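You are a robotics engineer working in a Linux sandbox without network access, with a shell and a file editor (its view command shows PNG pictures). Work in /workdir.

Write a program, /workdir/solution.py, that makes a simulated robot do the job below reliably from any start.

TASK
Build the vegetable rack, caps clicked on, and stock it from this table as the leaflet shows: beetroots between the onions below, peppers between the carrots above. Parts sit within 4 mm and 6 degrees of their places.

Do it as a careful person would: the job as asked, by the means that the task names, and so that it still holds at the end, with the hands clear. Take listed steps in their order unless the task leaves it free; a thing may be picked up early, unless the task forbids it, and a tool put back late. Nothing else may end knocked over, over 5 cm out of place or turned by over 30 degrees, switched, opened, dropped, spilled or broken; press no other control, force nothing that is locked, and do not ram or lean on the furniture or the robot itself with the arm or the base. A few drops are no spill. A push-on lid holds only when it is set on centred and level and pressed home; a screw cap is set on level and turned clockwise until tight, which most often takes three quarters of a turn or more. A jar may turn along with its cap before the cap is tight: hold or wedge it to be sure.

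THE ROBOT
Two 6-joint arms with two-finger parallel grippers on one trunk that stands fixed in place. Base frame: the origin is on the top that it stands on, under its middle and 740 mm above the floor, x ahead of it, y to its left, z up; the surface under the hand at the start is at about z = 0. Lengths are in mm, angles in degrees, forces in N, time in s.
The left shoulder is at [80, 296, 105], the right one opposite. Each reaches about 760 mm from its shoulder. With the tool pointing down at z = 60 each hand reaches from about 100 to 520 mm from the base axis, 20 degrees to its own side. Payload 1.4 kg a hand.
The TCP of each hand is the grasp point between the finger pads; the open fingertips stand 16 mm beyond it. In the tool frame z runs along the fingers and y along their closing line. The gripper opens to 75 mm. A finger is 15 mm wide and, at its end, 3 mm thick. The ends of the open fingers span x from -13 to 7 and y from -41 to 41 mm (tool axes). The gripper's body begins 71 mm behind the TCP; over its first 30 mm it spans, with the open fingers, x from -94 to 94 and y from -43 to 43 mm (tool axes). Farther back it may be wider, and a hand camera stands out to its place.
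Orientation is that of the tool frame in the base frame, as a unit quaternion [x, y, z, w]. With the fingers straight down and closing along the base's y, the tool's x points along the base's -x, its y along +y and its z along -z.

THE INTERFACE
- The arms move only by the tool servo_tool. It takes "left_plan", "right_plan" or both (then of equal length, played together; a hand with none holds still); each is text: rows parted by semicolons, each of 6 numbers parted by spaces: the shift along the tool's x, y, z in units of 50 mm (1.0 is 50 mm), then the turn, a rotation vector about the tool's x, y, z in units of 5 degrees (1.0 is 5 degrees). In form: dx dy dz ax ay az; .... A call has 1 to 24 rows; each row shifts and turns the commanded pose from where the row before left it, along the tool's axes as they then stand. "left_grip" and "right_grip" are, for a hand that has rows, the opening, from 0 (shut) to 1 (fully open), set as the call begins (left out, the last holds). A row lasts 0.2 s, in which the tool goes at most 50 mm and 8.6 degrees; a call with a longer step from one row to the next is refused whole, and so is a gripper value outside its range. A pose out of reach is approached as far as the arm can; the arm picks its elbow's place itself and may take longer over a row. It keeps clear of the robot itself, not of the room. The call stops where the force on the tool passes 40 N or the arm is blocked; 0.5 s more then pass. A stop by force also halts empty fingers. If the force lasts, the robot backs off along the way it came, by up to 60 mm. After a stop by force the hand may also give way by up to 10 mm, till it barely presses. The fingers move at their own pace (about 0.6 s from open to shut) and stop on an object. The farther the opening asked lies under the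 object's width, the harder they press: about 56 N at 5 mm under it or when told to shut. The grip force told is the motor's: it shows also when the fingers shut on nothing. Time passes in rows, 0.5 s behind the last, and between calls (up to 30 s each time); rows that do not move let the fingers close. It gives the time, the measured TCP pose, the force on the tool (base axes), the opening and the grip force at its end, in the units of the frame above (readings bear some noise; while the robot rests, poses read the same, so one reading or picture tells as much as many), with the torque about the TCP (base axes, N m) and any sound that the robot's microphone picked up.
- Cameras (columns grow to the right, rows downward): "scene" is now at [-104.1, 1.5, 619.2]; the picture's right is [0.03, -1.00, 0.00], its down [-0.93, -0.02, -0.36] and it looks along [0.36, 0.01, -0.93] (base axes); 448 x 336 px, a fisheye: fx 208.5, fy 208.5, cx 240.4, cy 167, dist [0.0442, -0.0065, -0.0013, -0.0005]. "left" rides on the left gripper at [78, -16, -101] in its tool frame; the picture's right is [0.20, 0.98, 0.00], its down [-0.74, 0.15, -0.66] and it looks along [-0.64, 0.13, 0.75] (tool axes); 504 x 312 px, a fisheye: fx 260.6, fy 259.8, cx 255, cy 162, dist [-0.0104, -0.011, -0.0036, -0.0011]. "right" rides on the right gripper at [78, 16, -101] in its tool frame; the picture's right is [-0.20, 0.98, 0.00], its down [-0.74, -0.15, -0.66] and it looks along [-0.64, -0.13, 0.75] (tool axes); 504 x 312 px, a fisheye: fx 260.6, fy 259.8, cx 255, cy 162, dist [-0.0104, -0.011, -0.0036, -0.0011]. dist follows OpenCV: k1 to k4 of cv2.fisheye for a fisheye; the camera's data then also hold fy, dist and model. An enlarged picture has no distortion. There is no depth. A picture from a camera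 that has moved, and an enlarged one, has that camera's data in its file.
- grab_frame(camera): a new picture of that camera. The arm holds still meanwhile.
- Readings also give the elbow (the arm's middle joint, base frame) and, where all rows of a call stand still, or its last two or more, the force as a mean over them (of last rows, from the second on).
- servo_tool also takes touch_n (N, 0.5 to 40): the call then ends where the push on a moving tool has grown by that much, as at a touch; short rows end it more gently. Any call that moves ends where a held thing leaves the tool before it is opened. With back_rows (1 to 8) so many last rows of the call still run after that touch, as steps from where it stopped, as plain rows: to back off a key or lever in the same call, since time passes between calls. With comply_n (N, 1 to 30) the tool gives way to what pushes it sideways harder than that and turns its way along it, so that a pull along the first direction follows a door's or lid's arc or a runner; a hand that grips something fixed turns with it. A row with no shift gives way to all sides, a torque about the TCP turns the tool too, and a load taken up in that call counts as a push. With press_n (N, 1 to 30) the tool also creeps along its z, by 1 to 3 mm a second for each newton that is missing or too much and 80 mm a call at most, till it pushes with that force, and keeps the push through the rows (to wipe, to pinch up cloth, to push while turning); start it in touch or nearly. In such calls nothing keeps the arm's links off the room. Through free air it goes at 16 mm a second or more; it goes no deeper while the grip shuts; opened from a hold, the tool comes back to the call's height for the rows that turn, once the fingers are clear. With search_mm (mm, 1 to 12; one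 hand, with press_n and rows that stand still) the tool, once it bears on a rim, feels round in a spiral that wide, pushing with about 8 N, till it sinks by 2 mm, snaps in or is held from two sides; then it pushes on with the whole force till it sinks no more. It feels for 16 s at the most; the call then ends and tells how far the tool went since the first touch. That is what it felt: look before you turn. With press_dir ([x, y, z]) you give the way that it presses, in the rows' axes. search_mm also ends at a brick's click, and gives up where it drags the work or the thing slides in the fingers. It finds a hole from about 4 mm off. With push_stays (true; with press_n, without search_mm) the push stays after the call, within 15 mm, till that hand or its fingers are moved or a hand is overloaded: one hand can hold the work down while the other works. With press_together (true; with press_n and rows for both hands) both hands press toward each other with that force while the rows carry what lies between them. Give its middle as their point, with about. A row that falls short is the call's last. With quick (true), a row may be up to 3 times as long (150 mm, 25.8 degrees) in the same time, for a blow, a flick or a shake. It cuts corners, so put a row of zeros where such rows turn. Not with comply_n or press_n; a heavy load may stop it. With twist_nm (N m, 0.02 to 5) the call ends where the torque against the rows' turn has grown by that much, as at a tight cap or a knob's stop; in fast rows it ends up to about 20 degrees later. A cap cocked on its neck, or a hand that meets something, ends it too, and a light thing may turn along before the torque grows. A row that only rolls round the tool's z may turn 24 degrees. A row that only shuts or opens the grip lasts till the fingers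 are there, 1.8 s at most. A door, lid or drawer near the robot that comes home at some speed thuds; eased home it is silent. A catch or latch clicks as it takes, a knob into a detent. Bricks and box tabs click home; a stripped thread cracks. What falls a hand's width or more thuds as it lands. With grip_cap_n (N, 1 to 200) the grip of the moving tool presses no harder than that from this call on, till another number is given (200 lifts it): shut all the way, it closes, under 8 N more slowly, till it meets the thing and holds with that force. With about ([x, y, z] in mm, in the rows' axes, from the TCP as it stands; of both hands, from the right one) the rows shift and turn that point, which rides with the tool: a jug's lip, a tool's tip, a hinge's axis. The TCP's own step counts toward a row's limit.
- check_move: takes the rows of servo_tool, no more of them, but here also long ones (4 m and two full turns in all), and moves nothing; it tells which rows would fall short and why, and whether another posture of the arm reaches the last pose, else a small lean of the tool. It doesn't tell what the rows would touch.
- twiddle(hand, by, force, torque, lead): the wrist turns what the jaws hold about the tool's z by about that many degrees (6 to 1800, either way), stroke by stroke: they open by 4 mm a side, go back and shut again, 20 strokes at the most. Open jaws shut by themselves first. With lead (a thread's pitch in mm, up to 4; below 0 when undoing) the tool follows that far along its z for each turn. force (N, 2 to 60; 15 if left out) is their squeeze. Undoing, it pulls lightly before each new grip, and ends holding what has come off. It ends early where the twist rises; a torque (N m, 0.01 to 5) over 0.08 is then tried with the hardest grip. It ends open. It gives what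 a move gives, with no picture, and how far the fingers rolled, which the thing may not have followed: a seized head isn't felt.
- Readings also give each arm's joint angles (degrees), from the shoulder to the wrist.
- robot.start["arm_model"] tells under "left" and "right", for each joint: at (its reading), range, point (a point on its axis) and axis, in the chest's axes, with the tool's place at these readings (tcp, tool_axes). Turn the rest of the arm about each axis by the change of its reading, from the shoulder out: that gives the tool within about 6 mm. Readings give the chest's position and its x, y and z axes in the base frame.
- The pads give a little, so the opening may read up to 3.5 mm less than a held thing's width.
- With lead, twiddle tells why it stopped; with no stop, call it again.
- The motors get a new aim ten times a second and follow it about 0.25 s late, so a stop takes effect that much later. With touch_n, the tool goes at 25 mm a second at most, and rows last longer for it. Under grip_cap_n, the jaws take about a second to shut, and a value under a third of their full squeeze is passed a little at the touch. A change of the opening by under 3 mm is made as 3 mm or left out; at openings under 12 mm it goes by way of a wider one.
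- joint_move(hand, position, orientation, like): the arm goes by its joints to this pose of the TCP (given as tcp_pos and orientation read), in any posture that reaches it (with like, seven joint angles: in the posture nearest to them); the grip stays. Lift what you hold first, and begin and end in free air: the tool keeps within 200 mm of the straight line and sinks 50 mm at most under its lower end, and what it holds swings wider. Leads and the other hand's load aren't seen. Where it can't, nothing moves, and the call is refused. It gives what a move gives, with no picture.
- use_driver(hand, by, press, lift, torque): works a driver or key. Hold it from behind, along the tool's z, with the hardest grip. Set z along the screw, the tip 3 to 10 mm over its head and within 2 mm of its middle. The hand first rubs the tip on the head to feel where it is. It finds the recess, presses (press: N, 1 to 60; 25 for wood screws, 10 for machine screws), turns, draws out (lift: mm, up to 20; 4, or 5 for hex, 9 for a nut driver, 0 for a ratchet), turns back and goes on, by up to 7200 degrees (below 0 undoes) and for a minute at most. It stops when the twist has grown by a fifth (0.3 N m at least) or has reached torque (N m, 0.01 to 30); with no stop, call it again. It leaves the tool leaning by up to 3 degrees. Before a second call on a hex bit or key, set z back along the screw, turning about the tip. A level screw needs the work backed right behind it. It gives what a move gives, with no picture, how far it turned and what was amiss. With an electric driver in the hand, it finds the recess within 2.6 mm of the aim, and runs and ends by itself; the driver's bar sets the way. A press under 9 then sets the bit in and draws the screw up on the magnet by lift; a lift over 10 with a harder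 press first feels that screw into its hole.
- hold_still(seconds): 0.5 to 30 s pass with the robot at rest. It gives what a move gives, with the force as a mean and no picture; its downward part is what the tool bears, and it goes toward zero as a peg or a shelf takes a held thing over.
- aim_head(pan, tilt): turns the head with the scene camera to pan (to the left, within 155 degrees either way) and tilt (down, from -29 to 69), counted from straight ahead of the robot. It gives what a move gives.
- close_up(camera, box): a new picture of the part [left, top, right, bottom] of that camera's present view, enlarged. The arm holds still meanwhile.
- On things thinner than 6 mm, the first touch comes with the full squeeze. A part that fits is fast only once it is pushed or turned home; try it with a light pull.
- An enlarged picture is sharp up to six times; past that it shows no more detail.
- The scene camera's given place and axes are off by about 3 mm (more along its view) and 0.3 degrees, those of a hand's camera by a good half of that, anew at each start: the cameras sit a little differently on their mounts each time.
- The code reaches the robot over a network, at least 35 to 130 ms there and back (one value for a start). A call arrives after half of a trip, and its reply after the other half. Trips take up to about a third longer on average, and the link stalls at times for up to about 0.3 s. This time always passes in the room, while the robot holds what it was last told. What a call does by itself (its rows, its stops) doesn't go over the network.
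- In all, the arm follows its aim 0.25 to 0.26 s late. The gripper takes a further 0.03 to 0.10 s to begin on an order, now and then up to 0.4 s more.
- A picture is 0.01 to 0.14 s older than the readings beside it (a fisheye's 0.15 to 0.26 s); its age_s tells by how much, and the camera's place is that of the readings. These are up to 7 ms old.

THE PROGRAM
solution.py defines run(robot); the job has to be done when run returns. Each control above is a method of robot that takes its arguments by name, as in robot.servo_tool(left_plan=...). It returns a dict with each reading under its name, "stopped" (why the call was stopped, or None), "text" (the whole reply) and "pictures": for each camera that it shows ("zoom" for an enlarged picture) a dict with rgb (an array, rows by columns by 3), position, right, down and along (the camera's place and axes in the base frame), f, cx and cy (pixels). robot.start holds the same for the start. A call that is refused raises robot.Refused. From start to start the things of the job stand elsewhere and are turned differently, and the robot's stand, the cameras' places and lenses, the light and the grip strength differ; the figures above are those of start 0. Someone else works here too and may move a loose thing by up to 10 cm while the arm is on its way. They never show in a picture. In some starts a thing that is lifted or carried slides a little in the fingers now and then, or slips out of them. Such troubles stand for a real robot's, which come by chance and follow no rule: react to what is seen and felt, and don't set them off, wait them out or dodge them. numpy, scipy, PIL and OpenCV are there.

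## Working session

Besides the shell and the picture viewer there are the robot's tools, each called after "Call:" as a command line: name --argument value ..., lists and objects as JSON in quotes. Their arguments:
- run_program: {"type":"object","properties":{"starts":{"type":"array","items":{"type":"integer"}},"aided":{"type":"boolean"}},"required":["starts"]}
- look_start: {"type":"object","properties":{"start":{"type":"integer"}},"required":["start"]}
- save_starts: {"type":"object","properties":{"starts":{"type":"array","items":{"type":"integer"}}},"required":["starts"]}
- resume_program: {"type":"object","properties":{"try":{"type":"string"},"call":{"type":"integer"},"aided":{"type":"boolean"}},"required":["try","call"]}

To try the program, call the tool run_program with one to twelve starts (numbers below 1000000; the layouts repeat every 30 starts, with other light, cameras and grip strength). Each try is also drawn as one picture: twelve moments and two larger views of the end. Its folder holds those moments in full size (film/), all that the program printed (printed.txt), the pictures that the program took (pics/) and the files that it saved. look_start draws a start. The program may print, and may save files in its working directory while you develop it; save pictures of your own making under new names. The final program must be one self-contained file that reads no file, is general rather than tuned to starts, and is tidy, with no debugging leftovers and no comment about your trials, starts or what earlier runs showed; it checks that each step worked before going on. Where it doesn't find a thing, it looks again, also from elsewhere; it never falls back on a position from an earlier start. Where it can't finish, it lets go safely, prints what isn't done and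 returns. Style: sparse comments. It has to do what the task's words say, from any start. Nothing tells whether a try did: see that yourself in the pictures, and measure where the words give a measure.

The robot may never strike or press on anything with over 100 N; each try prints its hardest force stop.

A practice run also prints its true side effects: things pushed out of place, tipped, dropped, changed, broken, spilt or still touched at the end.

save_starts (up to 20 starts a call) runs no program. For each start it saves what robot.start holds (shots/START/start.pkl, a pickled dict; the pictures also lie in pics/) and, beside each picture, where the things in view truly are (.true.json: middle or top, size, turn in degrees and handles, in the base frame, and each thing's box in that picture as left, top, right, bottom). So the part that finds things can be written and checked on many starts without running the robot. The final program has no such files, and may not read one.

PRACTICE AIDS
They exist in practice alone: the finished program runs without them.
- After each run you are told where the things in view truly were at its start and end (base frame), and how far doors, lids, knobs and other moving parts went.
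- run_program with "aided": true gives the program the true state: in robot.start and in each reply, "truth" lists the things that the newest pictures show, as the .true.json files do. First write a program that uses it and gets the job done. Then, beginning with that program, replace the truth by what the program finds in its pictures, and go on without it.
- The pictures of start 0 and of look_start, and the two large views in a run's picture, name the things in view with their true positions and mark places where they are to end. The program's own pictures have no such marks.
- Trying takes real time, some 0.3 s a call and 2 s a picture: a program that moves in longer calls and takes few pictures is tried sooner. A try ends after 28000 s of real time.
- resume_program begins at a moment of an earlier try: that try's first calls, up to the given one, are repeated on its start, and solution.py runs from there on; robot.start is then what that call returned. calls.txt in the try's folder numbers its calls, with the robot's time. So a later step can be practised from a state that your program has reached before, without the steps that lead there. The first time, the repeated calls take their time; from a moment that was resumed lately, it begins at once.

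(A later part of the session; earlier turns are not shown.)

```bash
cd /workdir && cat src/p6_job.py; cat dev/harness.py; cat build.sh dev/rack.py dev/resume.py dev/state.py dev/full.py
```

```text
# --------------------------------------------------------------------- job

# Parts that are fitted: how far above its seat each engages, and the points of it to watch.
FITS = {
    "post": (RIM - SEAT, grid([0], [0], (-10, POST_LENGTH))),
    "yellow": (POST_LENGTH - SHOULDER, grid((-140, 140), (-85, 85), (0, RIM))),
    "cap": (POST_LENGTH - SHOULDER - RIM + RING_FOOT, grid([0], [0], (-30, 30))),
}
EASY, SETBACKS = 9.0, 20


class Transfer:
    """A way for an arm to carry a thing to a slot."""

    def __init__(self, thing, slot, arm=None, pick=None, place=None):
        self.thing, self.slot, self.arm, self.pick, self.place = thing, slot, arm, pick, place
        self.cost = np.inf if place is None else place.cost


def cheapest(options):
    return min(options, key=lambda option: option.cost)


class Job:
    def __init__(self, robot):
        self.robot = robot
        self.arms = [Arm(robot, "left"), Arm(robot, "right")]
        self.table = Table(robot, self.arms)
        self.rng = np.random.default_rng(0)
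        self.plan = None
        self.hunted = self.cleared = False

    # Getting about

    def unfold(self):
        for arm in self.arms:
            tool = shift(*arm.pose[:3, 3] + (0, 0, 140)) @ facing(0, 50)
            arm.slide(tool, 30)
            arm.anchor()
            arm.swing(PARK)
        self.robot.aim_head(**HEAD)

    def travel(self, arm, angles, opening=None):
        self.park(self.arms[arm is self.arms[0]])
        width = max(arm.opening, opening or 0)
        load = load_of(arm.held.kind, arm.grip) if arm.held else None
        waypoints = route(arm, self.table.space(arm), angles, width, load, self.rng)
        if waypoints is None:
            raise Setback("no free way")
        for waypoint in waypoints:
            arm.refuge = arm.angles
            arm.swing(waypoint, 32 if arm.held else 45, opening=opening)
        arm.refuge = None

    def park(self, arm):
        if np.abs(arm.angles - PARK).max() > 6:
            self.travel(arm, PARK)

    def recover(self):
        """Backs out of whatever the hands were at, and surveys the table."""
        for arm in self.arms:
            if arm.held and not fits_between(arm.held.kind, arm.opening):
                self.table.forget(arm.held)
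                arm.held = None
            if not arm.held and arm.reply[arm.name + "_grasp_force"] > 5:
                arm.fingers(arm.opening + 12)
            refuge, arm.refuge = arm.refuge, None
            if refuge is not None:
                arm.swing(refuge, 14)
            if arm.adrift:
                arm.anchor()
        for arm in self.arms:
            self.park(arm)
        self.table.survey()
        self.hunted = False

    # Looking with the hands

    def sight(self, arm, basket):
        """Looks at a basket from the head and from the hand, to learn where the arm truly is."""
        watched = self.table.watch(basket)
        shot, shape, matched = self.table.view_of(arm.look(), basket), SHAPES[basket.kind], 0
        if shot.seen_share(shape, basket.pose) > 0.2 and watched is not False:
            cover = carried(shot.doubt, shot.pose, basket.pose)
            shot.doubt = np.zeros((6, 6))
            start, _, _ = shot.locate(shape, basket.pose, cover)
            pose, cover, matched = shot.fit(shape, start, np.diag([30, 30, 30, 9, 9, 9.0]) ** 2, reaches=(3, 2, 2))
        if matched > 0.5:
            camera = basket.pose @ inv(pose) @ shot.pose
            arm.learn(arm.raw, camera, carried(cover + np.diag([0.3, 0.3, 0.1, 0.03, 0.03, 0.1]) ** 2, pose, camera))
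        elif watched is False:
            raise Setback(f"the {basket.kind} basket is not where it was")

    def viewpoints(self, arm, target, count):
        """Joint angles from which the hand's camera looks toward a point, with room to spare."""
        bearing, pitch, lean, reach, down = self.rng.uniform(
            (-60, 25, -25, 190, -12), (60, 100, 25, 300, 12), (count, 5)).T
        radial = target - arm.foot[:3, 3]
        cameras = facing(np.degrees(np.arctan2(radial[1], radial[0])) + bearing, pitch, lean) @ arm.mount
        cameras[:, :3, 3] = target - reach[:, None] * (cameras @ turn("x", down))[:, :3, 2]
        angles = arm.angles_for(cameras @ inv(arm.mount))
        angles = angles[(arm.leeway(angles) > 8) & (angles[:, 2] > 30) & (np.abs(angles[:, 4] - 90) < 45)]
        if len(angles):
            margin = 60 if not arm.views else 35 if len(arm.views) < 3 else 20
            angles = angles[clearance(arm, self.table.space(arm), angles, WIDEST) > margin]
        return angles

    def calibrate(self, arm):
        baskets = [self.table.yellow] + [self.table.green] * (not self.table.stacked)
        for _ in range(12):
            if len(arm.views) >= 6:
                return
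            options = []
            for basket in baskets:
                for angles in self.viewpoints(arm, basket.place + (0, 0, 30), 400)[:40]:
                    rates, noise = arm.camera_slopes(arm.raw_for(angles))
                    gain = np.linalg.slogdet(noise + np.diag([1, 1, 1, 0.2, 0.2, 0.2]) ** 2
                                             + rates @ arm.error_cover @ rates.T)[1]
                    way = norm(angles - arm.angles)
                    options.append((gain - way / 150 - 3 * (way < 20), angles, basket))
            if options:
                _, angles, basket = max(options, key=lambda option: option[0])
                self.travel(arm, angles)
                self.sight(arm, basket)
        raise Setback(f"the {arm.name} hand can't get its bearings")

    def hunt(self):
        """Looks for missing things with the hands' cameras, first where the head can't see."""
        table, self.hunted = self.table, True
        points = grid(np.arange(100, 600, 40), np.arange(-800, table.holder.place[1] + 100, 40), [16])
        space = table.space(self.arms[0])
        points = points[space.gaps(points[:, None], [0]).min(1) > 0]
        worth = np.array([1 + 20 * table.hidden(Thing("cap", shift(*point[:2]))) for point in points], float)
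        for _ in range(10):
            if not any(map(table.missing, COUNTS)):
                return
            options = []
            for arm, target in itertools.product(self.arms, self.rng.choice(points, 8, p=worth / worth.sum())):
                for angles in self.viewpoints(arm, target, 100)[:3]:
                    arm.lens.pose = arm.camera_at(arm.raw_for(angles), arm.errors)
                    seen = arm.lens.shows(arm.lens.pixels(points), 25) & (norm(points - arm.lens.eye, axis=1) < 400)
                    seen[seen] = space.sight_gap(arm.lens.eye, points[seen]) > 0
                    options.append((worth[seen].sum() * (1 if arm.views else 0.6), arm, angles, seen))
            if options:
                _, arm, angles, seen = max(options, key=lambda option: option[0])
                self.calibrate(arm)
                self.travel(arm, angles, WIDEST)
                table.admit(table.spot(arm.look(), table.area))
                worth[seen] *= 0.1

    # Choosing

    def goals(self, slot):
        """The poses that a thing may be given at a slot, and what speaks against each."""
        if slot.kind == "yellow":
            return slot.pose @ turn("z", np.array([0, 180])), 0
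        if slot.kind != "carrot" or slot.base is None:
            return slot.pose[None], 0
        flips = [180 * (thing.local[2, 2] < 0) for thing in self.table.things if thing.kind == "carrot" and thing.base]
        flip, short = grid(flips or (0, 180), np.arange(0, 41, 8)).T
        inward = shift(y=-np.sign(slot.local[1, 3]) * short)
        return slot.pose @ inward @ turn("x", flip) @ turn("y", -4), 2 * (short > 0) + short / 20

    def transfers(self, thing, slots, start=None):
        """For each slot, the best way to carry a thing there from where it is or from start."""
        options = [[Transfer(thing, slot)] for slot in slots]
        for arm in self.arms:
            space = self.table.space(arm, thing)
            starts = picks(arm, space, start or thing)
            costs = np.array([[pick.cost] for pick in starts]) + 0.7 * (not arm.views)
            for slot, ways in zip(slots, options):
                goals, extras = self.goals(slot)
                ends = places(arm, space, thing.kind, goals, HANDLING[thing.kind].grips, costs + extras)
                ways += [Transfer(thing, slot, arm, pick, place) for pick, place in zip(starts, ends)]
        return [cheapest(ways) for ways in options]

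    def detour(self, thing, slots):
        """The best transfer of a thing to a free spot from which it could go to any of the slots."""
        spots = self.table.free_spots(thing)
        ways = [way for way in self.transfers(thing, [spots[k] for k in self.rng.permutation(len(spots))[:40]])
                if np.isfinite(way.cost)]
        with self.table.imagined(slots):
            for way in ways:
                way.cost += max(onward.cost for onward in self.transfers(thing, slots, way.slot))
        return cheapest(ways + [Transfer(thing, None)])

    def clearing(self):
        """A transfer that saves a thing from being walled in by the rack, if one is needed."""
        for kind in ("cap", "carrot", "pepper"):
            slots = self.table.open_slots(kind)
            for thing in self.table.loose(kind):
                with self.table.imagined(slots):
                    direct = cheapest(self.transfers(thing, slots))
                if direct.cost > EASY and not thing.tries:
                    thing.tries += 1
                    way = self.detour(thing, slots)
                    if way.cost < direct.cost:
                        return way
        self.cleared = True
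        return None

    def choose(self, slots):
        """The next transfer: to the hardest of the slots, with the thing that suits it best."""
        things = self.table.loose(slots[0].kind)
        if not things:
            raise Setback(f"a {slots[0].kind} is not to be found")
        ways = [cheapest(ways) for ways in zip(*(self.transfers(thing, slots) for thing in things))]
        way = max(ways, key=lambda way: way.cost)
        if way.cost > 1.5 * EASY:
            way = cheapest([way] + [self.detour(thing, [way.slot]) for thing in things[:2]])
        if not np.isfinite(way.cost):
            raise Setback(f"no way to move a {slots[0].kind}")
        return way

    # Taking

    def recheck(self, arm, thing):
        """Finds a thing again with the hand that hovers over it."""
        shot = arm.look(thing.points if thing.kind == "cap" else None, 80)
        self.table.notice(shot, thing.place)
        if not self.table.track(shot, thing) and not self.table.watch(thing):
            self.table.forget(thing)
            raise Setback(f"the {thing.kind} is not where it was")

    def take(self, plan):
        arm, thing, pick, handling = plan.arm, plan.thing, plan.pick, HANDLING[plan.thing.kind]
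        grip, planned = inv(pick.tool) @ pick.pose, thing.pose
        self.calibrate(arm)
        self.travel(arm, arm.angles_for(pick.hover), handling.wide)
        self.recheck(arm, thing)
        if norm(step_between(planned, thing.pose)) > 12:
            return
        pose = thing.pose @ inv(planned) @ pick.pose
        tool = pose @ inv(grip)
        arm.refuge = arm.angles
        arm.slide(stepped(tool, 0.35 * step_between(pick.tool, pick.hover)))
        arm.slide(tool, 8)
        arm.settle(tool, within=1.5)
        arm.fingers(0, grip_cap_n=handling.squeeze)
        if not fits_between(thing.kind, arm.opening):
            raise Setback(f"the fingers missed the {thing.kind}")
        arm.held, arm.grip, self.plan = thing, inv(arm.pose) @ pose, plan
        arm.grip[1, 3] = grip[1, 3]
        raised = shift(z=handling.lift) @ arm.pose
        arm.refuge = arm.angles_for(raised)
        arm.slide(raised, 12)

    # Placing

    def check_grip(self, arm):
        """Measures how the held thing sits in the fingers; returns the doubt that is left, in the world."""
        thing, tool = arm.held, arm.pose
        shape, pose = SHAPES[thing.kind], tool @ arm.grip
        shot = arm.look(apply(pose, shape.points) if thing.kind == "cap" else None, 60)
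        shot.doubt = np.diag([0.5, 0.5, 0.5, 0.08, 0.08, 0.08]) ** 2
        cover = carried(spread(tool, (3, 0.7, 3, 1.5, 3, 1.5)), tool, pose)
        fitted, left, matched = shot.locate(shape, pose, cover)
        if matched < 0.45 or thing.kind == "post":
            return cover
        arm.grip = inv(tool) @ fitted
        return left

    def check_aim(self, arm, cover):
        """Corrects the held part's pose by a picture from the head."""
        thing, tool = arm.held, arm.pose
        thing.pose = tool @ arm.grip
        cover = cover + carried(np.diag([1.2, 1.2, 0.8, 0.2, 0.2, 0.2]) ** 2, tool, thing.pose)
        if self.table.track(self.table.look(apply(thing.pose, FITS[thing.kind][1])), thing, cover):
            arm.grip = inv(tool) @ thing.pose

    def set_down(self, arm, goal):
        self.check_grip(arm)
        if arm.held.kind in ("onion", "beetroot"):
            goal = shift(*goal[:3, 3] - (arm.pose @ arm.grip)[:3, 3]) @ arm.pose @ arm.grip
        tool = goal @ inv(arm.grip)
        arm.slide(shift(z=10) @ tool, 10)
        arm.settle(shift(z=10) @ tool)
        arm.slide(shift(z=-1) @ tool, 4)

    def seat(self, arm, goal):
        """Lowers the held part into or onto its seat."""
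        entry = FITS[arm.held.kind][0]
        over = shift(z=entry + 5) @ goal
        for attempt in range(4):
            cover = self.check_grip(arm)
            arm.slide(over @ inv(arm.grip), 8)
            for _ in range(3):
                arm.settle(over @ inv(arm.grip), arm.grip[:3, 3], 0.8)
                self.check_aim(arm, cover)
                if norm(step_between(over, arm.pose @ arm.grip) * (1, 1, 0.3, 1, 1, 1)) < 1.5:
                    break
            aim = shift(*self.rng.normal(size=2) * 0.6 * attempt) @ goal
            arm.settle(shift(z=entry + 5) @ aim @ inv(arm.grip), arm.grip[:3, 3], 0.7)
            for height in np.linspace(entry - 10, 0, int(entry / 20) + 1):
                arm.slide(shift(z=height) @ aim @ inv(arm.grip), 3)
                if (arm.pose @ arm.grip)[2, 3] > goal[2, 3] + height + 6:
                    break
            else:
                return
            arm.swing(arm.refuge, 8)
        raise Setback(f"the {arm.held.kind} doesn't go home")

    def press(self, arm, goal):
        """Bears down on the held cap until it clicks."""
        tool, arm.clicks = goal @ inv(arm.grip), 0
        for force in (5, 10, 15, 20, 25, 30):
            if not arm.clicks:
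                arm.lean(tool, force, goal[:3, 3])
        arm.lean(tool, 0, goal[:3, 3])

    def let_go(self, arm, place):
        thing, handling = arm.held, HANDLING[arm.held.kind]
        thing.pose = arm.pose @ arm.grip
        away = stepped(arm.pose, step_between(place.tool, place.hover))
        arm.held, arm.refuge = None, arm.angles_for(away)
        arm.fingers(arm.opening + handling.loose - handling.width + 1.5)
        arm.slide(away, 12)
        arm.refuge = None

    def destination(self, back=False):
        """Where the held thing can go with the grip that it has: to its slot, another one, or back."""
        arm, thing, pick = self.plan.arm, self.plan.thing, self.plan.pick
        space, grips = self.table.space(arm), (inv(pick.pose) @ pick.tool)[None]
        choices = [[self.plan.slot], self.table.open_slots(thing.kind), [Thing(thing.kind, pick.pose)]]
        for slot in itertools.chain(*choices[2 * back:]):
            goals, extras = self.goals(slot)
            place = places(arm, space, thing.kind, goals, grips, extras)[0]
            if np.isfinite(place.cost):
                return slot, place
        raise Setback(f"no place for the {thing.kind}")

    def deliver(self, slot, place):
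        arm, thing = self.plan.arm, self.plan.thing
        local = inv(slot.pose) @ place.pose
        self.travel(arm, arm.angles_for(shift(z=HANDLING[thing.kind].drop) @ place.tool))
        if slot.base:
            self.sight(arm, slot.base)
        arm.refuge, goal = arm.angles, slot.pose @ local
        slot.tries += 1
        if thing.kind in FITS and slot.base:
            self.seat(arm, goal)
            if thing.kind == "cap":
                self.press(arm, goal)
        else:
            self.set_down(arm, goal)
        self.let_go(arm, place)
        thing.rest_on(slot if slot.base else None)
        self.inspect(arm, thing)

    def inspect(self, arm, thing):
        """Makes sure that a thing which was let go lies as it should."""
        slot = thing.base
        if thing.kind in FITS and slot:
            if self.table.watch(thing) is False or misfit(thing, slot) > 1.2:
                self.table.forget(thing)
                raise Setback(f"the {thing.kind} doesn't sit right")
        else:
            self.recheck(arm, thing)
            if slot and slot.tries < 3 and misfit(thing, slot) > 0.85:
                thing.rest_on(None)

    # The whole job

    def advance(self):
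        if not self.hunted and any(map(self.table.missing, COUNTS)) and not any(arm.held for arm in self.arms):
            self.hunt()
        if any(arm.held for arm in self.arms):
            return self.deliver(*self.destination())
        slots = self.table.open_slots(self.table.open_slots()[0].kind)
        clearing = slots[0].kind == "post" and not self.cleared and self.clearing()
        return self.take(clearing or self.choose(slots))

    def work(self, unsure=True):
        for _ in range(SETBACKS):
            try:
                if unsure:
                    self.recover()
                    if not self.table.open_slots():
                        return
                unsure = True
                while self.table.open_slots():
                    self.advance()
            except (Setback, self.robot.Refused) as setback:
                print("Looking again:", setback)


def run(robot):
    job = Job(robot)
    job.unfold()
    job.work()


# ---- development harness
import pickle, time, traceback, os
np.set_printoptions(precision=1, suppress=True, linewidth=170)
LOG = []
NAMES = {'green': 'green basket', 'yellow': 'yellow basket', 'post': 'rack post', 'onion': 'red onion', 'beetroot': 'beetroot',
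         'pepper': 'green pepper', 'carrot': 'carrot', 'cap': 'post cap'}
class Spy:
    def __init__(s, r):
        s._r = r; s.Refused = r.Refused; s.start = dict(r.start); s.n = s.calls = 0; s.truth = {}; s.clock = 0
    def __getattr__(s, name):
        f = getattr(s._r, name)
        def g(**kw):
            r = f(**kw); s.n += 1; s.calls += 1; s.clock = r.get('clock', s.clock)
            LOG.append((s.n, name, kw, {k: v for k, v in r.items() if k not in ('pictures', 'truth')}, [a.aim for a in JOB[0].arms] if JOB else None))
            if r.get('truth'): s.truth = r['truth']
            t = r.get('text', '')
            for line in t.split('\n'):
                if any(w in line.lower() for w in ('sound', 'click', 'thud', 'heard')): say('TEXT', line[:200])
            if r.get('stopped'): say('STOPPED', r['stopped'])
            return r
        return g
JOB = []; SPY = []
OUT = open('log.txt', 'w')
def say(*a):
    builtins.print('[%d %.0fs]' % (SPY[0].n, SPY[0].clock), *a, flush=True, file=OUT)
    if a[0].startswith(('SETBACK', 'END', 'STOPPED')): builtins.print('[%d %.0fs]' % (SPY[0].n, SPY[0].clock), *[str(x)[:90] for x in a], flush=True)
def short(T): return '(%.1f %.1f %.1f h%.1f t%.1f)' % (*T[:3, 3], heading(T), tilt(T))
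_fit = Shot.fit
KIND = {id(v): k for k, v in SHAPES.items()}
def fit(self, shape, pose, cover, start=None, reaches=(6, 4, 3, 2, 2)):
    r = _fit(self, shape, pose, cover, start, reaches); k = KIND[id(shape)]
    say('   fit', k, 'cam%d' % self.size[0], 'm%.2f' % r[2], short(r[0]), 'moved', step_between(pose, r[0]), 'sd', np.sqrt(np.diag(r[1])))
    im = cv2.resize(self.rgb[:, :, ::-1].astype(np.uint8), None, fx=1.5, fy=1.5, interpolation=cv2.INTER_CUBIC)
    hid = cv2.resize(self.hidden, im.shape[1::-1], interpolation=cv2.INTER_NEAREST)
    cv2.drawContours(im, cv2.findContours(hid, cv2.RETR_LIST, cv2.CHAIN_APPROX_SIMPLE)[0], -1, (255, 0, 255), 1)
    for u in self.outline(shape, r[0])[1]: cv2.circle(im, tuple(np.round(((u + .5) * 1.5 - .5) * 16).astype(int)), 14, (255, 255, 0), -1, cv2.LINE_AA, 4)
    cv2.imwrite('f%03d_%s.jpg' % (SPY[0].n, k), im)
    return r
Shot.fit = fit
_learn = Arm.learn
def learn(self, raw, camera, cover):
    b = step_between(self.camera_at(raw, self.errors), camera); t0 = self.pose; _learn(self, raw, camera, cover)
    say('   learn', self.name, len(self.views), 'miss', b, 'tcp moved', step_between(t0, self.pose)[:3], 'left', step_between(self.camera_at(raw, self.errors), camera))
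Arm.learn = learn
def harness(main):
    def run(robot):
        spy = Spy(robot); SPY.append(spy); t0 = time.time()
        try: main(spy)
        except Exception: say(traceback.format_exc()); print(traceback.format_exc()[-300:])
        say('END real %.0fs' % (time.time() - t0))
        pickle.dump(LOG, open('log.pkl', 'wb'))
        if JOB: pickle.dump([(a.errors, a.error_cover, a.views) for a in JOB[0].arms], open('cal.pkl', 'wb'))
    return run
_init = Job.__init__
def init(self, robot): _init(self, robot); JOB.append(self)
Job.__init__ = init
def show_table(t):
    for x in t.things + ([t.tray] if t.tray else []): say('  ', x.kind, short(x.pose), '%.2f' % x.score, 'placed' if x.base else '')
    say('   room', [s[0][:3, 3] for s in t.room[2:5]], 'missing', {k: t.missing(k) for k in COUNTS if t.missing(k)})
def wrap(cls, name, after=None, before=None):
    f = getattr(cls, name)
    def g(self, *a, **k):
        if before: before(self, *a, **k)
        r = f(self, *a, **k)
        if after: after(self, r, *a, **k)
        return r
    setattr(cls, name, g)
def pitch(T): return np.degrees(np.arcsin(-T[2, 2]))
def joints(a): return np.round(np.nan_to_num(a)).astype(int)
wrap(Arm, 'slide', lambda s, r, pose, *a, **k: say('   slide z%.0f err' % pose[2, 3], step_between(pose, s.pose), 'F', s.force, 'open', s.opening))
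wrap(Arm, 'settle', lambda s, r, pose, *a, **k: say('   settle err', step_between(pose, s.pose), 'F', s.force))
wrap(Arm, 'lean', lambda s, r, pose, f, *a: say('   lean', f, 'err', step_between(pose, s.pose), 'F', s.force, 'clicks', s.clicks))
wrap(Arm, 'fingers', lambda s, r, o, **k: say('   fingers', round(o, 1), '->', s.opening, s.reply[s.name + '_grasp_force']))
wrap(Job, 'take', None, lambda s, p: say('TAKE', p.arm.name, p.thing.kind, short(p.thing.pose), '->', short(p.place.pose), 'slot' if p.slot.base else 'SPOT', 'cost %.1f %.1f pitch %.0f %.0f' % (p.pick.cost, p.cost, pitch(p.pick.tool), pitch(p.place.tool)), joints(p.arm.angles_for(p.pick.tool)), joints(p.arm.angles_for(p.place.tool))))
wrap(Job, 'advance', None, lambda s: snapshot(s))
wrap(Job, 'hunt', lambda s, r: show_table(s.table), lambda s: say('HUNT'))
wrap(Job, 'recover', lambda s, r: show_table(s.table), lambda s: (snapshot(s), say('RECOVER')))
wrap(Job, 'inspect', lambda s, r, a, t: say('PLACED', t.kind, short(t.pose), 'local', t.local[:3, 3] if t.base else 'LOOSE', 'misfit %.2f' % (misfit(t, t.base) if t.base else -1), 'TRUE', true(t)))
wrap(Job, 'check_aim', lambda s, r, a, c: say('   aim', short(a.pose @ a.grip), 'TRUE', true(Thing(a.held.kind, a.pose @ a.grip))))
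_route = route
def route(*a):
    t = time.time(); r = _route(*a); say('   route', a[0].name, None if r is None else len(r), '%.1fs' % (time.time() - t)); return r
import builtins, io, zlib, base64
def print(*a, **k):
    if a and a[0] == 'Looking again:': say('SETBACK', *a[1:])
    else: builtins.print(*a, **k)
STATES = {}
class Packer(pickle.Pickler):
    def persistent_id(s, o):
        if o is SPY[0]: return 'robot'
        if isinstance(o, type) and globals().get(o.__name__) is o and o.__module__ == Job.__module__: return o.__name__
        if isinstance(o, np.ndarray) and o.dtype == np.float32 and o.size > 50000: return 'none'
        if isinstance(o, dict) and 'rgb' in o: return 'none'
class Unpacker(pickle.Unpickler):
    def persistent_load(s, i): return SPY[0] if i == 'robot' else None if i == 'none' else globals()[i]
def snapshot(j):
    b = io.BytesIO(); Packer(b).dump(j); STATES[SPY[0].calls] = zlib.compress(b.getvalue())
    pickle.dump(STATES, open('states.pkl', 'wb')); say('SNAP', SPY[0].calls)
def restore(robot):
    n, S = pickle.loads(base64.b85decode(STATE)); robot.n = robot.calls = n
    j = Unpacker(io.BytesIO(zlib.decompress(S))).load(); JOB.append(j)
    j.table.look()
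    return j
CENTRE = {'post': 95, 'cap': 9, 'green': 31, 'yellow': 31}
def true(thing):
    """true minus believed centre, true yaw and tilt"""
    T = SPY[0].truth; T = T['things'] if isinstance(T, dict) and T else T
    c = [t for t in T if t['name'] == NAMES[thing.kind]]
    if c:
        near = apply(thing.pose, [[0, 0, CENTRE.get(thing.kind, 0)]])[0]
        t = min(c, key=lambda t: norm(np.array(t['centre']) - near)); return t['centre'], np.array(t['centre']) - near, t['yaw'], t['tilt']
#!/bin/sh
# build.sh            -> final program
# build.sh dev/tN.py  -> with the development harness
cd /workdir
if [ -n "$1" ]; then cat src/p*.py dev/harness.py "$@" > solution.py; else cat src/p*.py > solution.py; fi
python3 -c "import ast;ast.parse(open('solution.py').read())" && wc -l solution.py
SETBACKS=4
def main(robot):
    j=Job(robot); j.table.slots=[s for s in j.table.slots if s.kind not in ('onion','beetroot')]
    j.unfold(); j.work()
run=harness(main)
SETBACKS=4
def main(robot):
    j=restore(robot); j.work(False)
run=harness(main)
import sys,pickle,base64
S=pickle.load(open(f'/workdir/runs/{sys.argv[1]}/states.pkl','rb'));n=int(sys.argv[2])
open('/workdir/tmp/state.py','w').write('STATE = %r\n'%base64.b85encode(pickle.dumps((n,S[n]))))
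_run = run
run = harness(_run)
```

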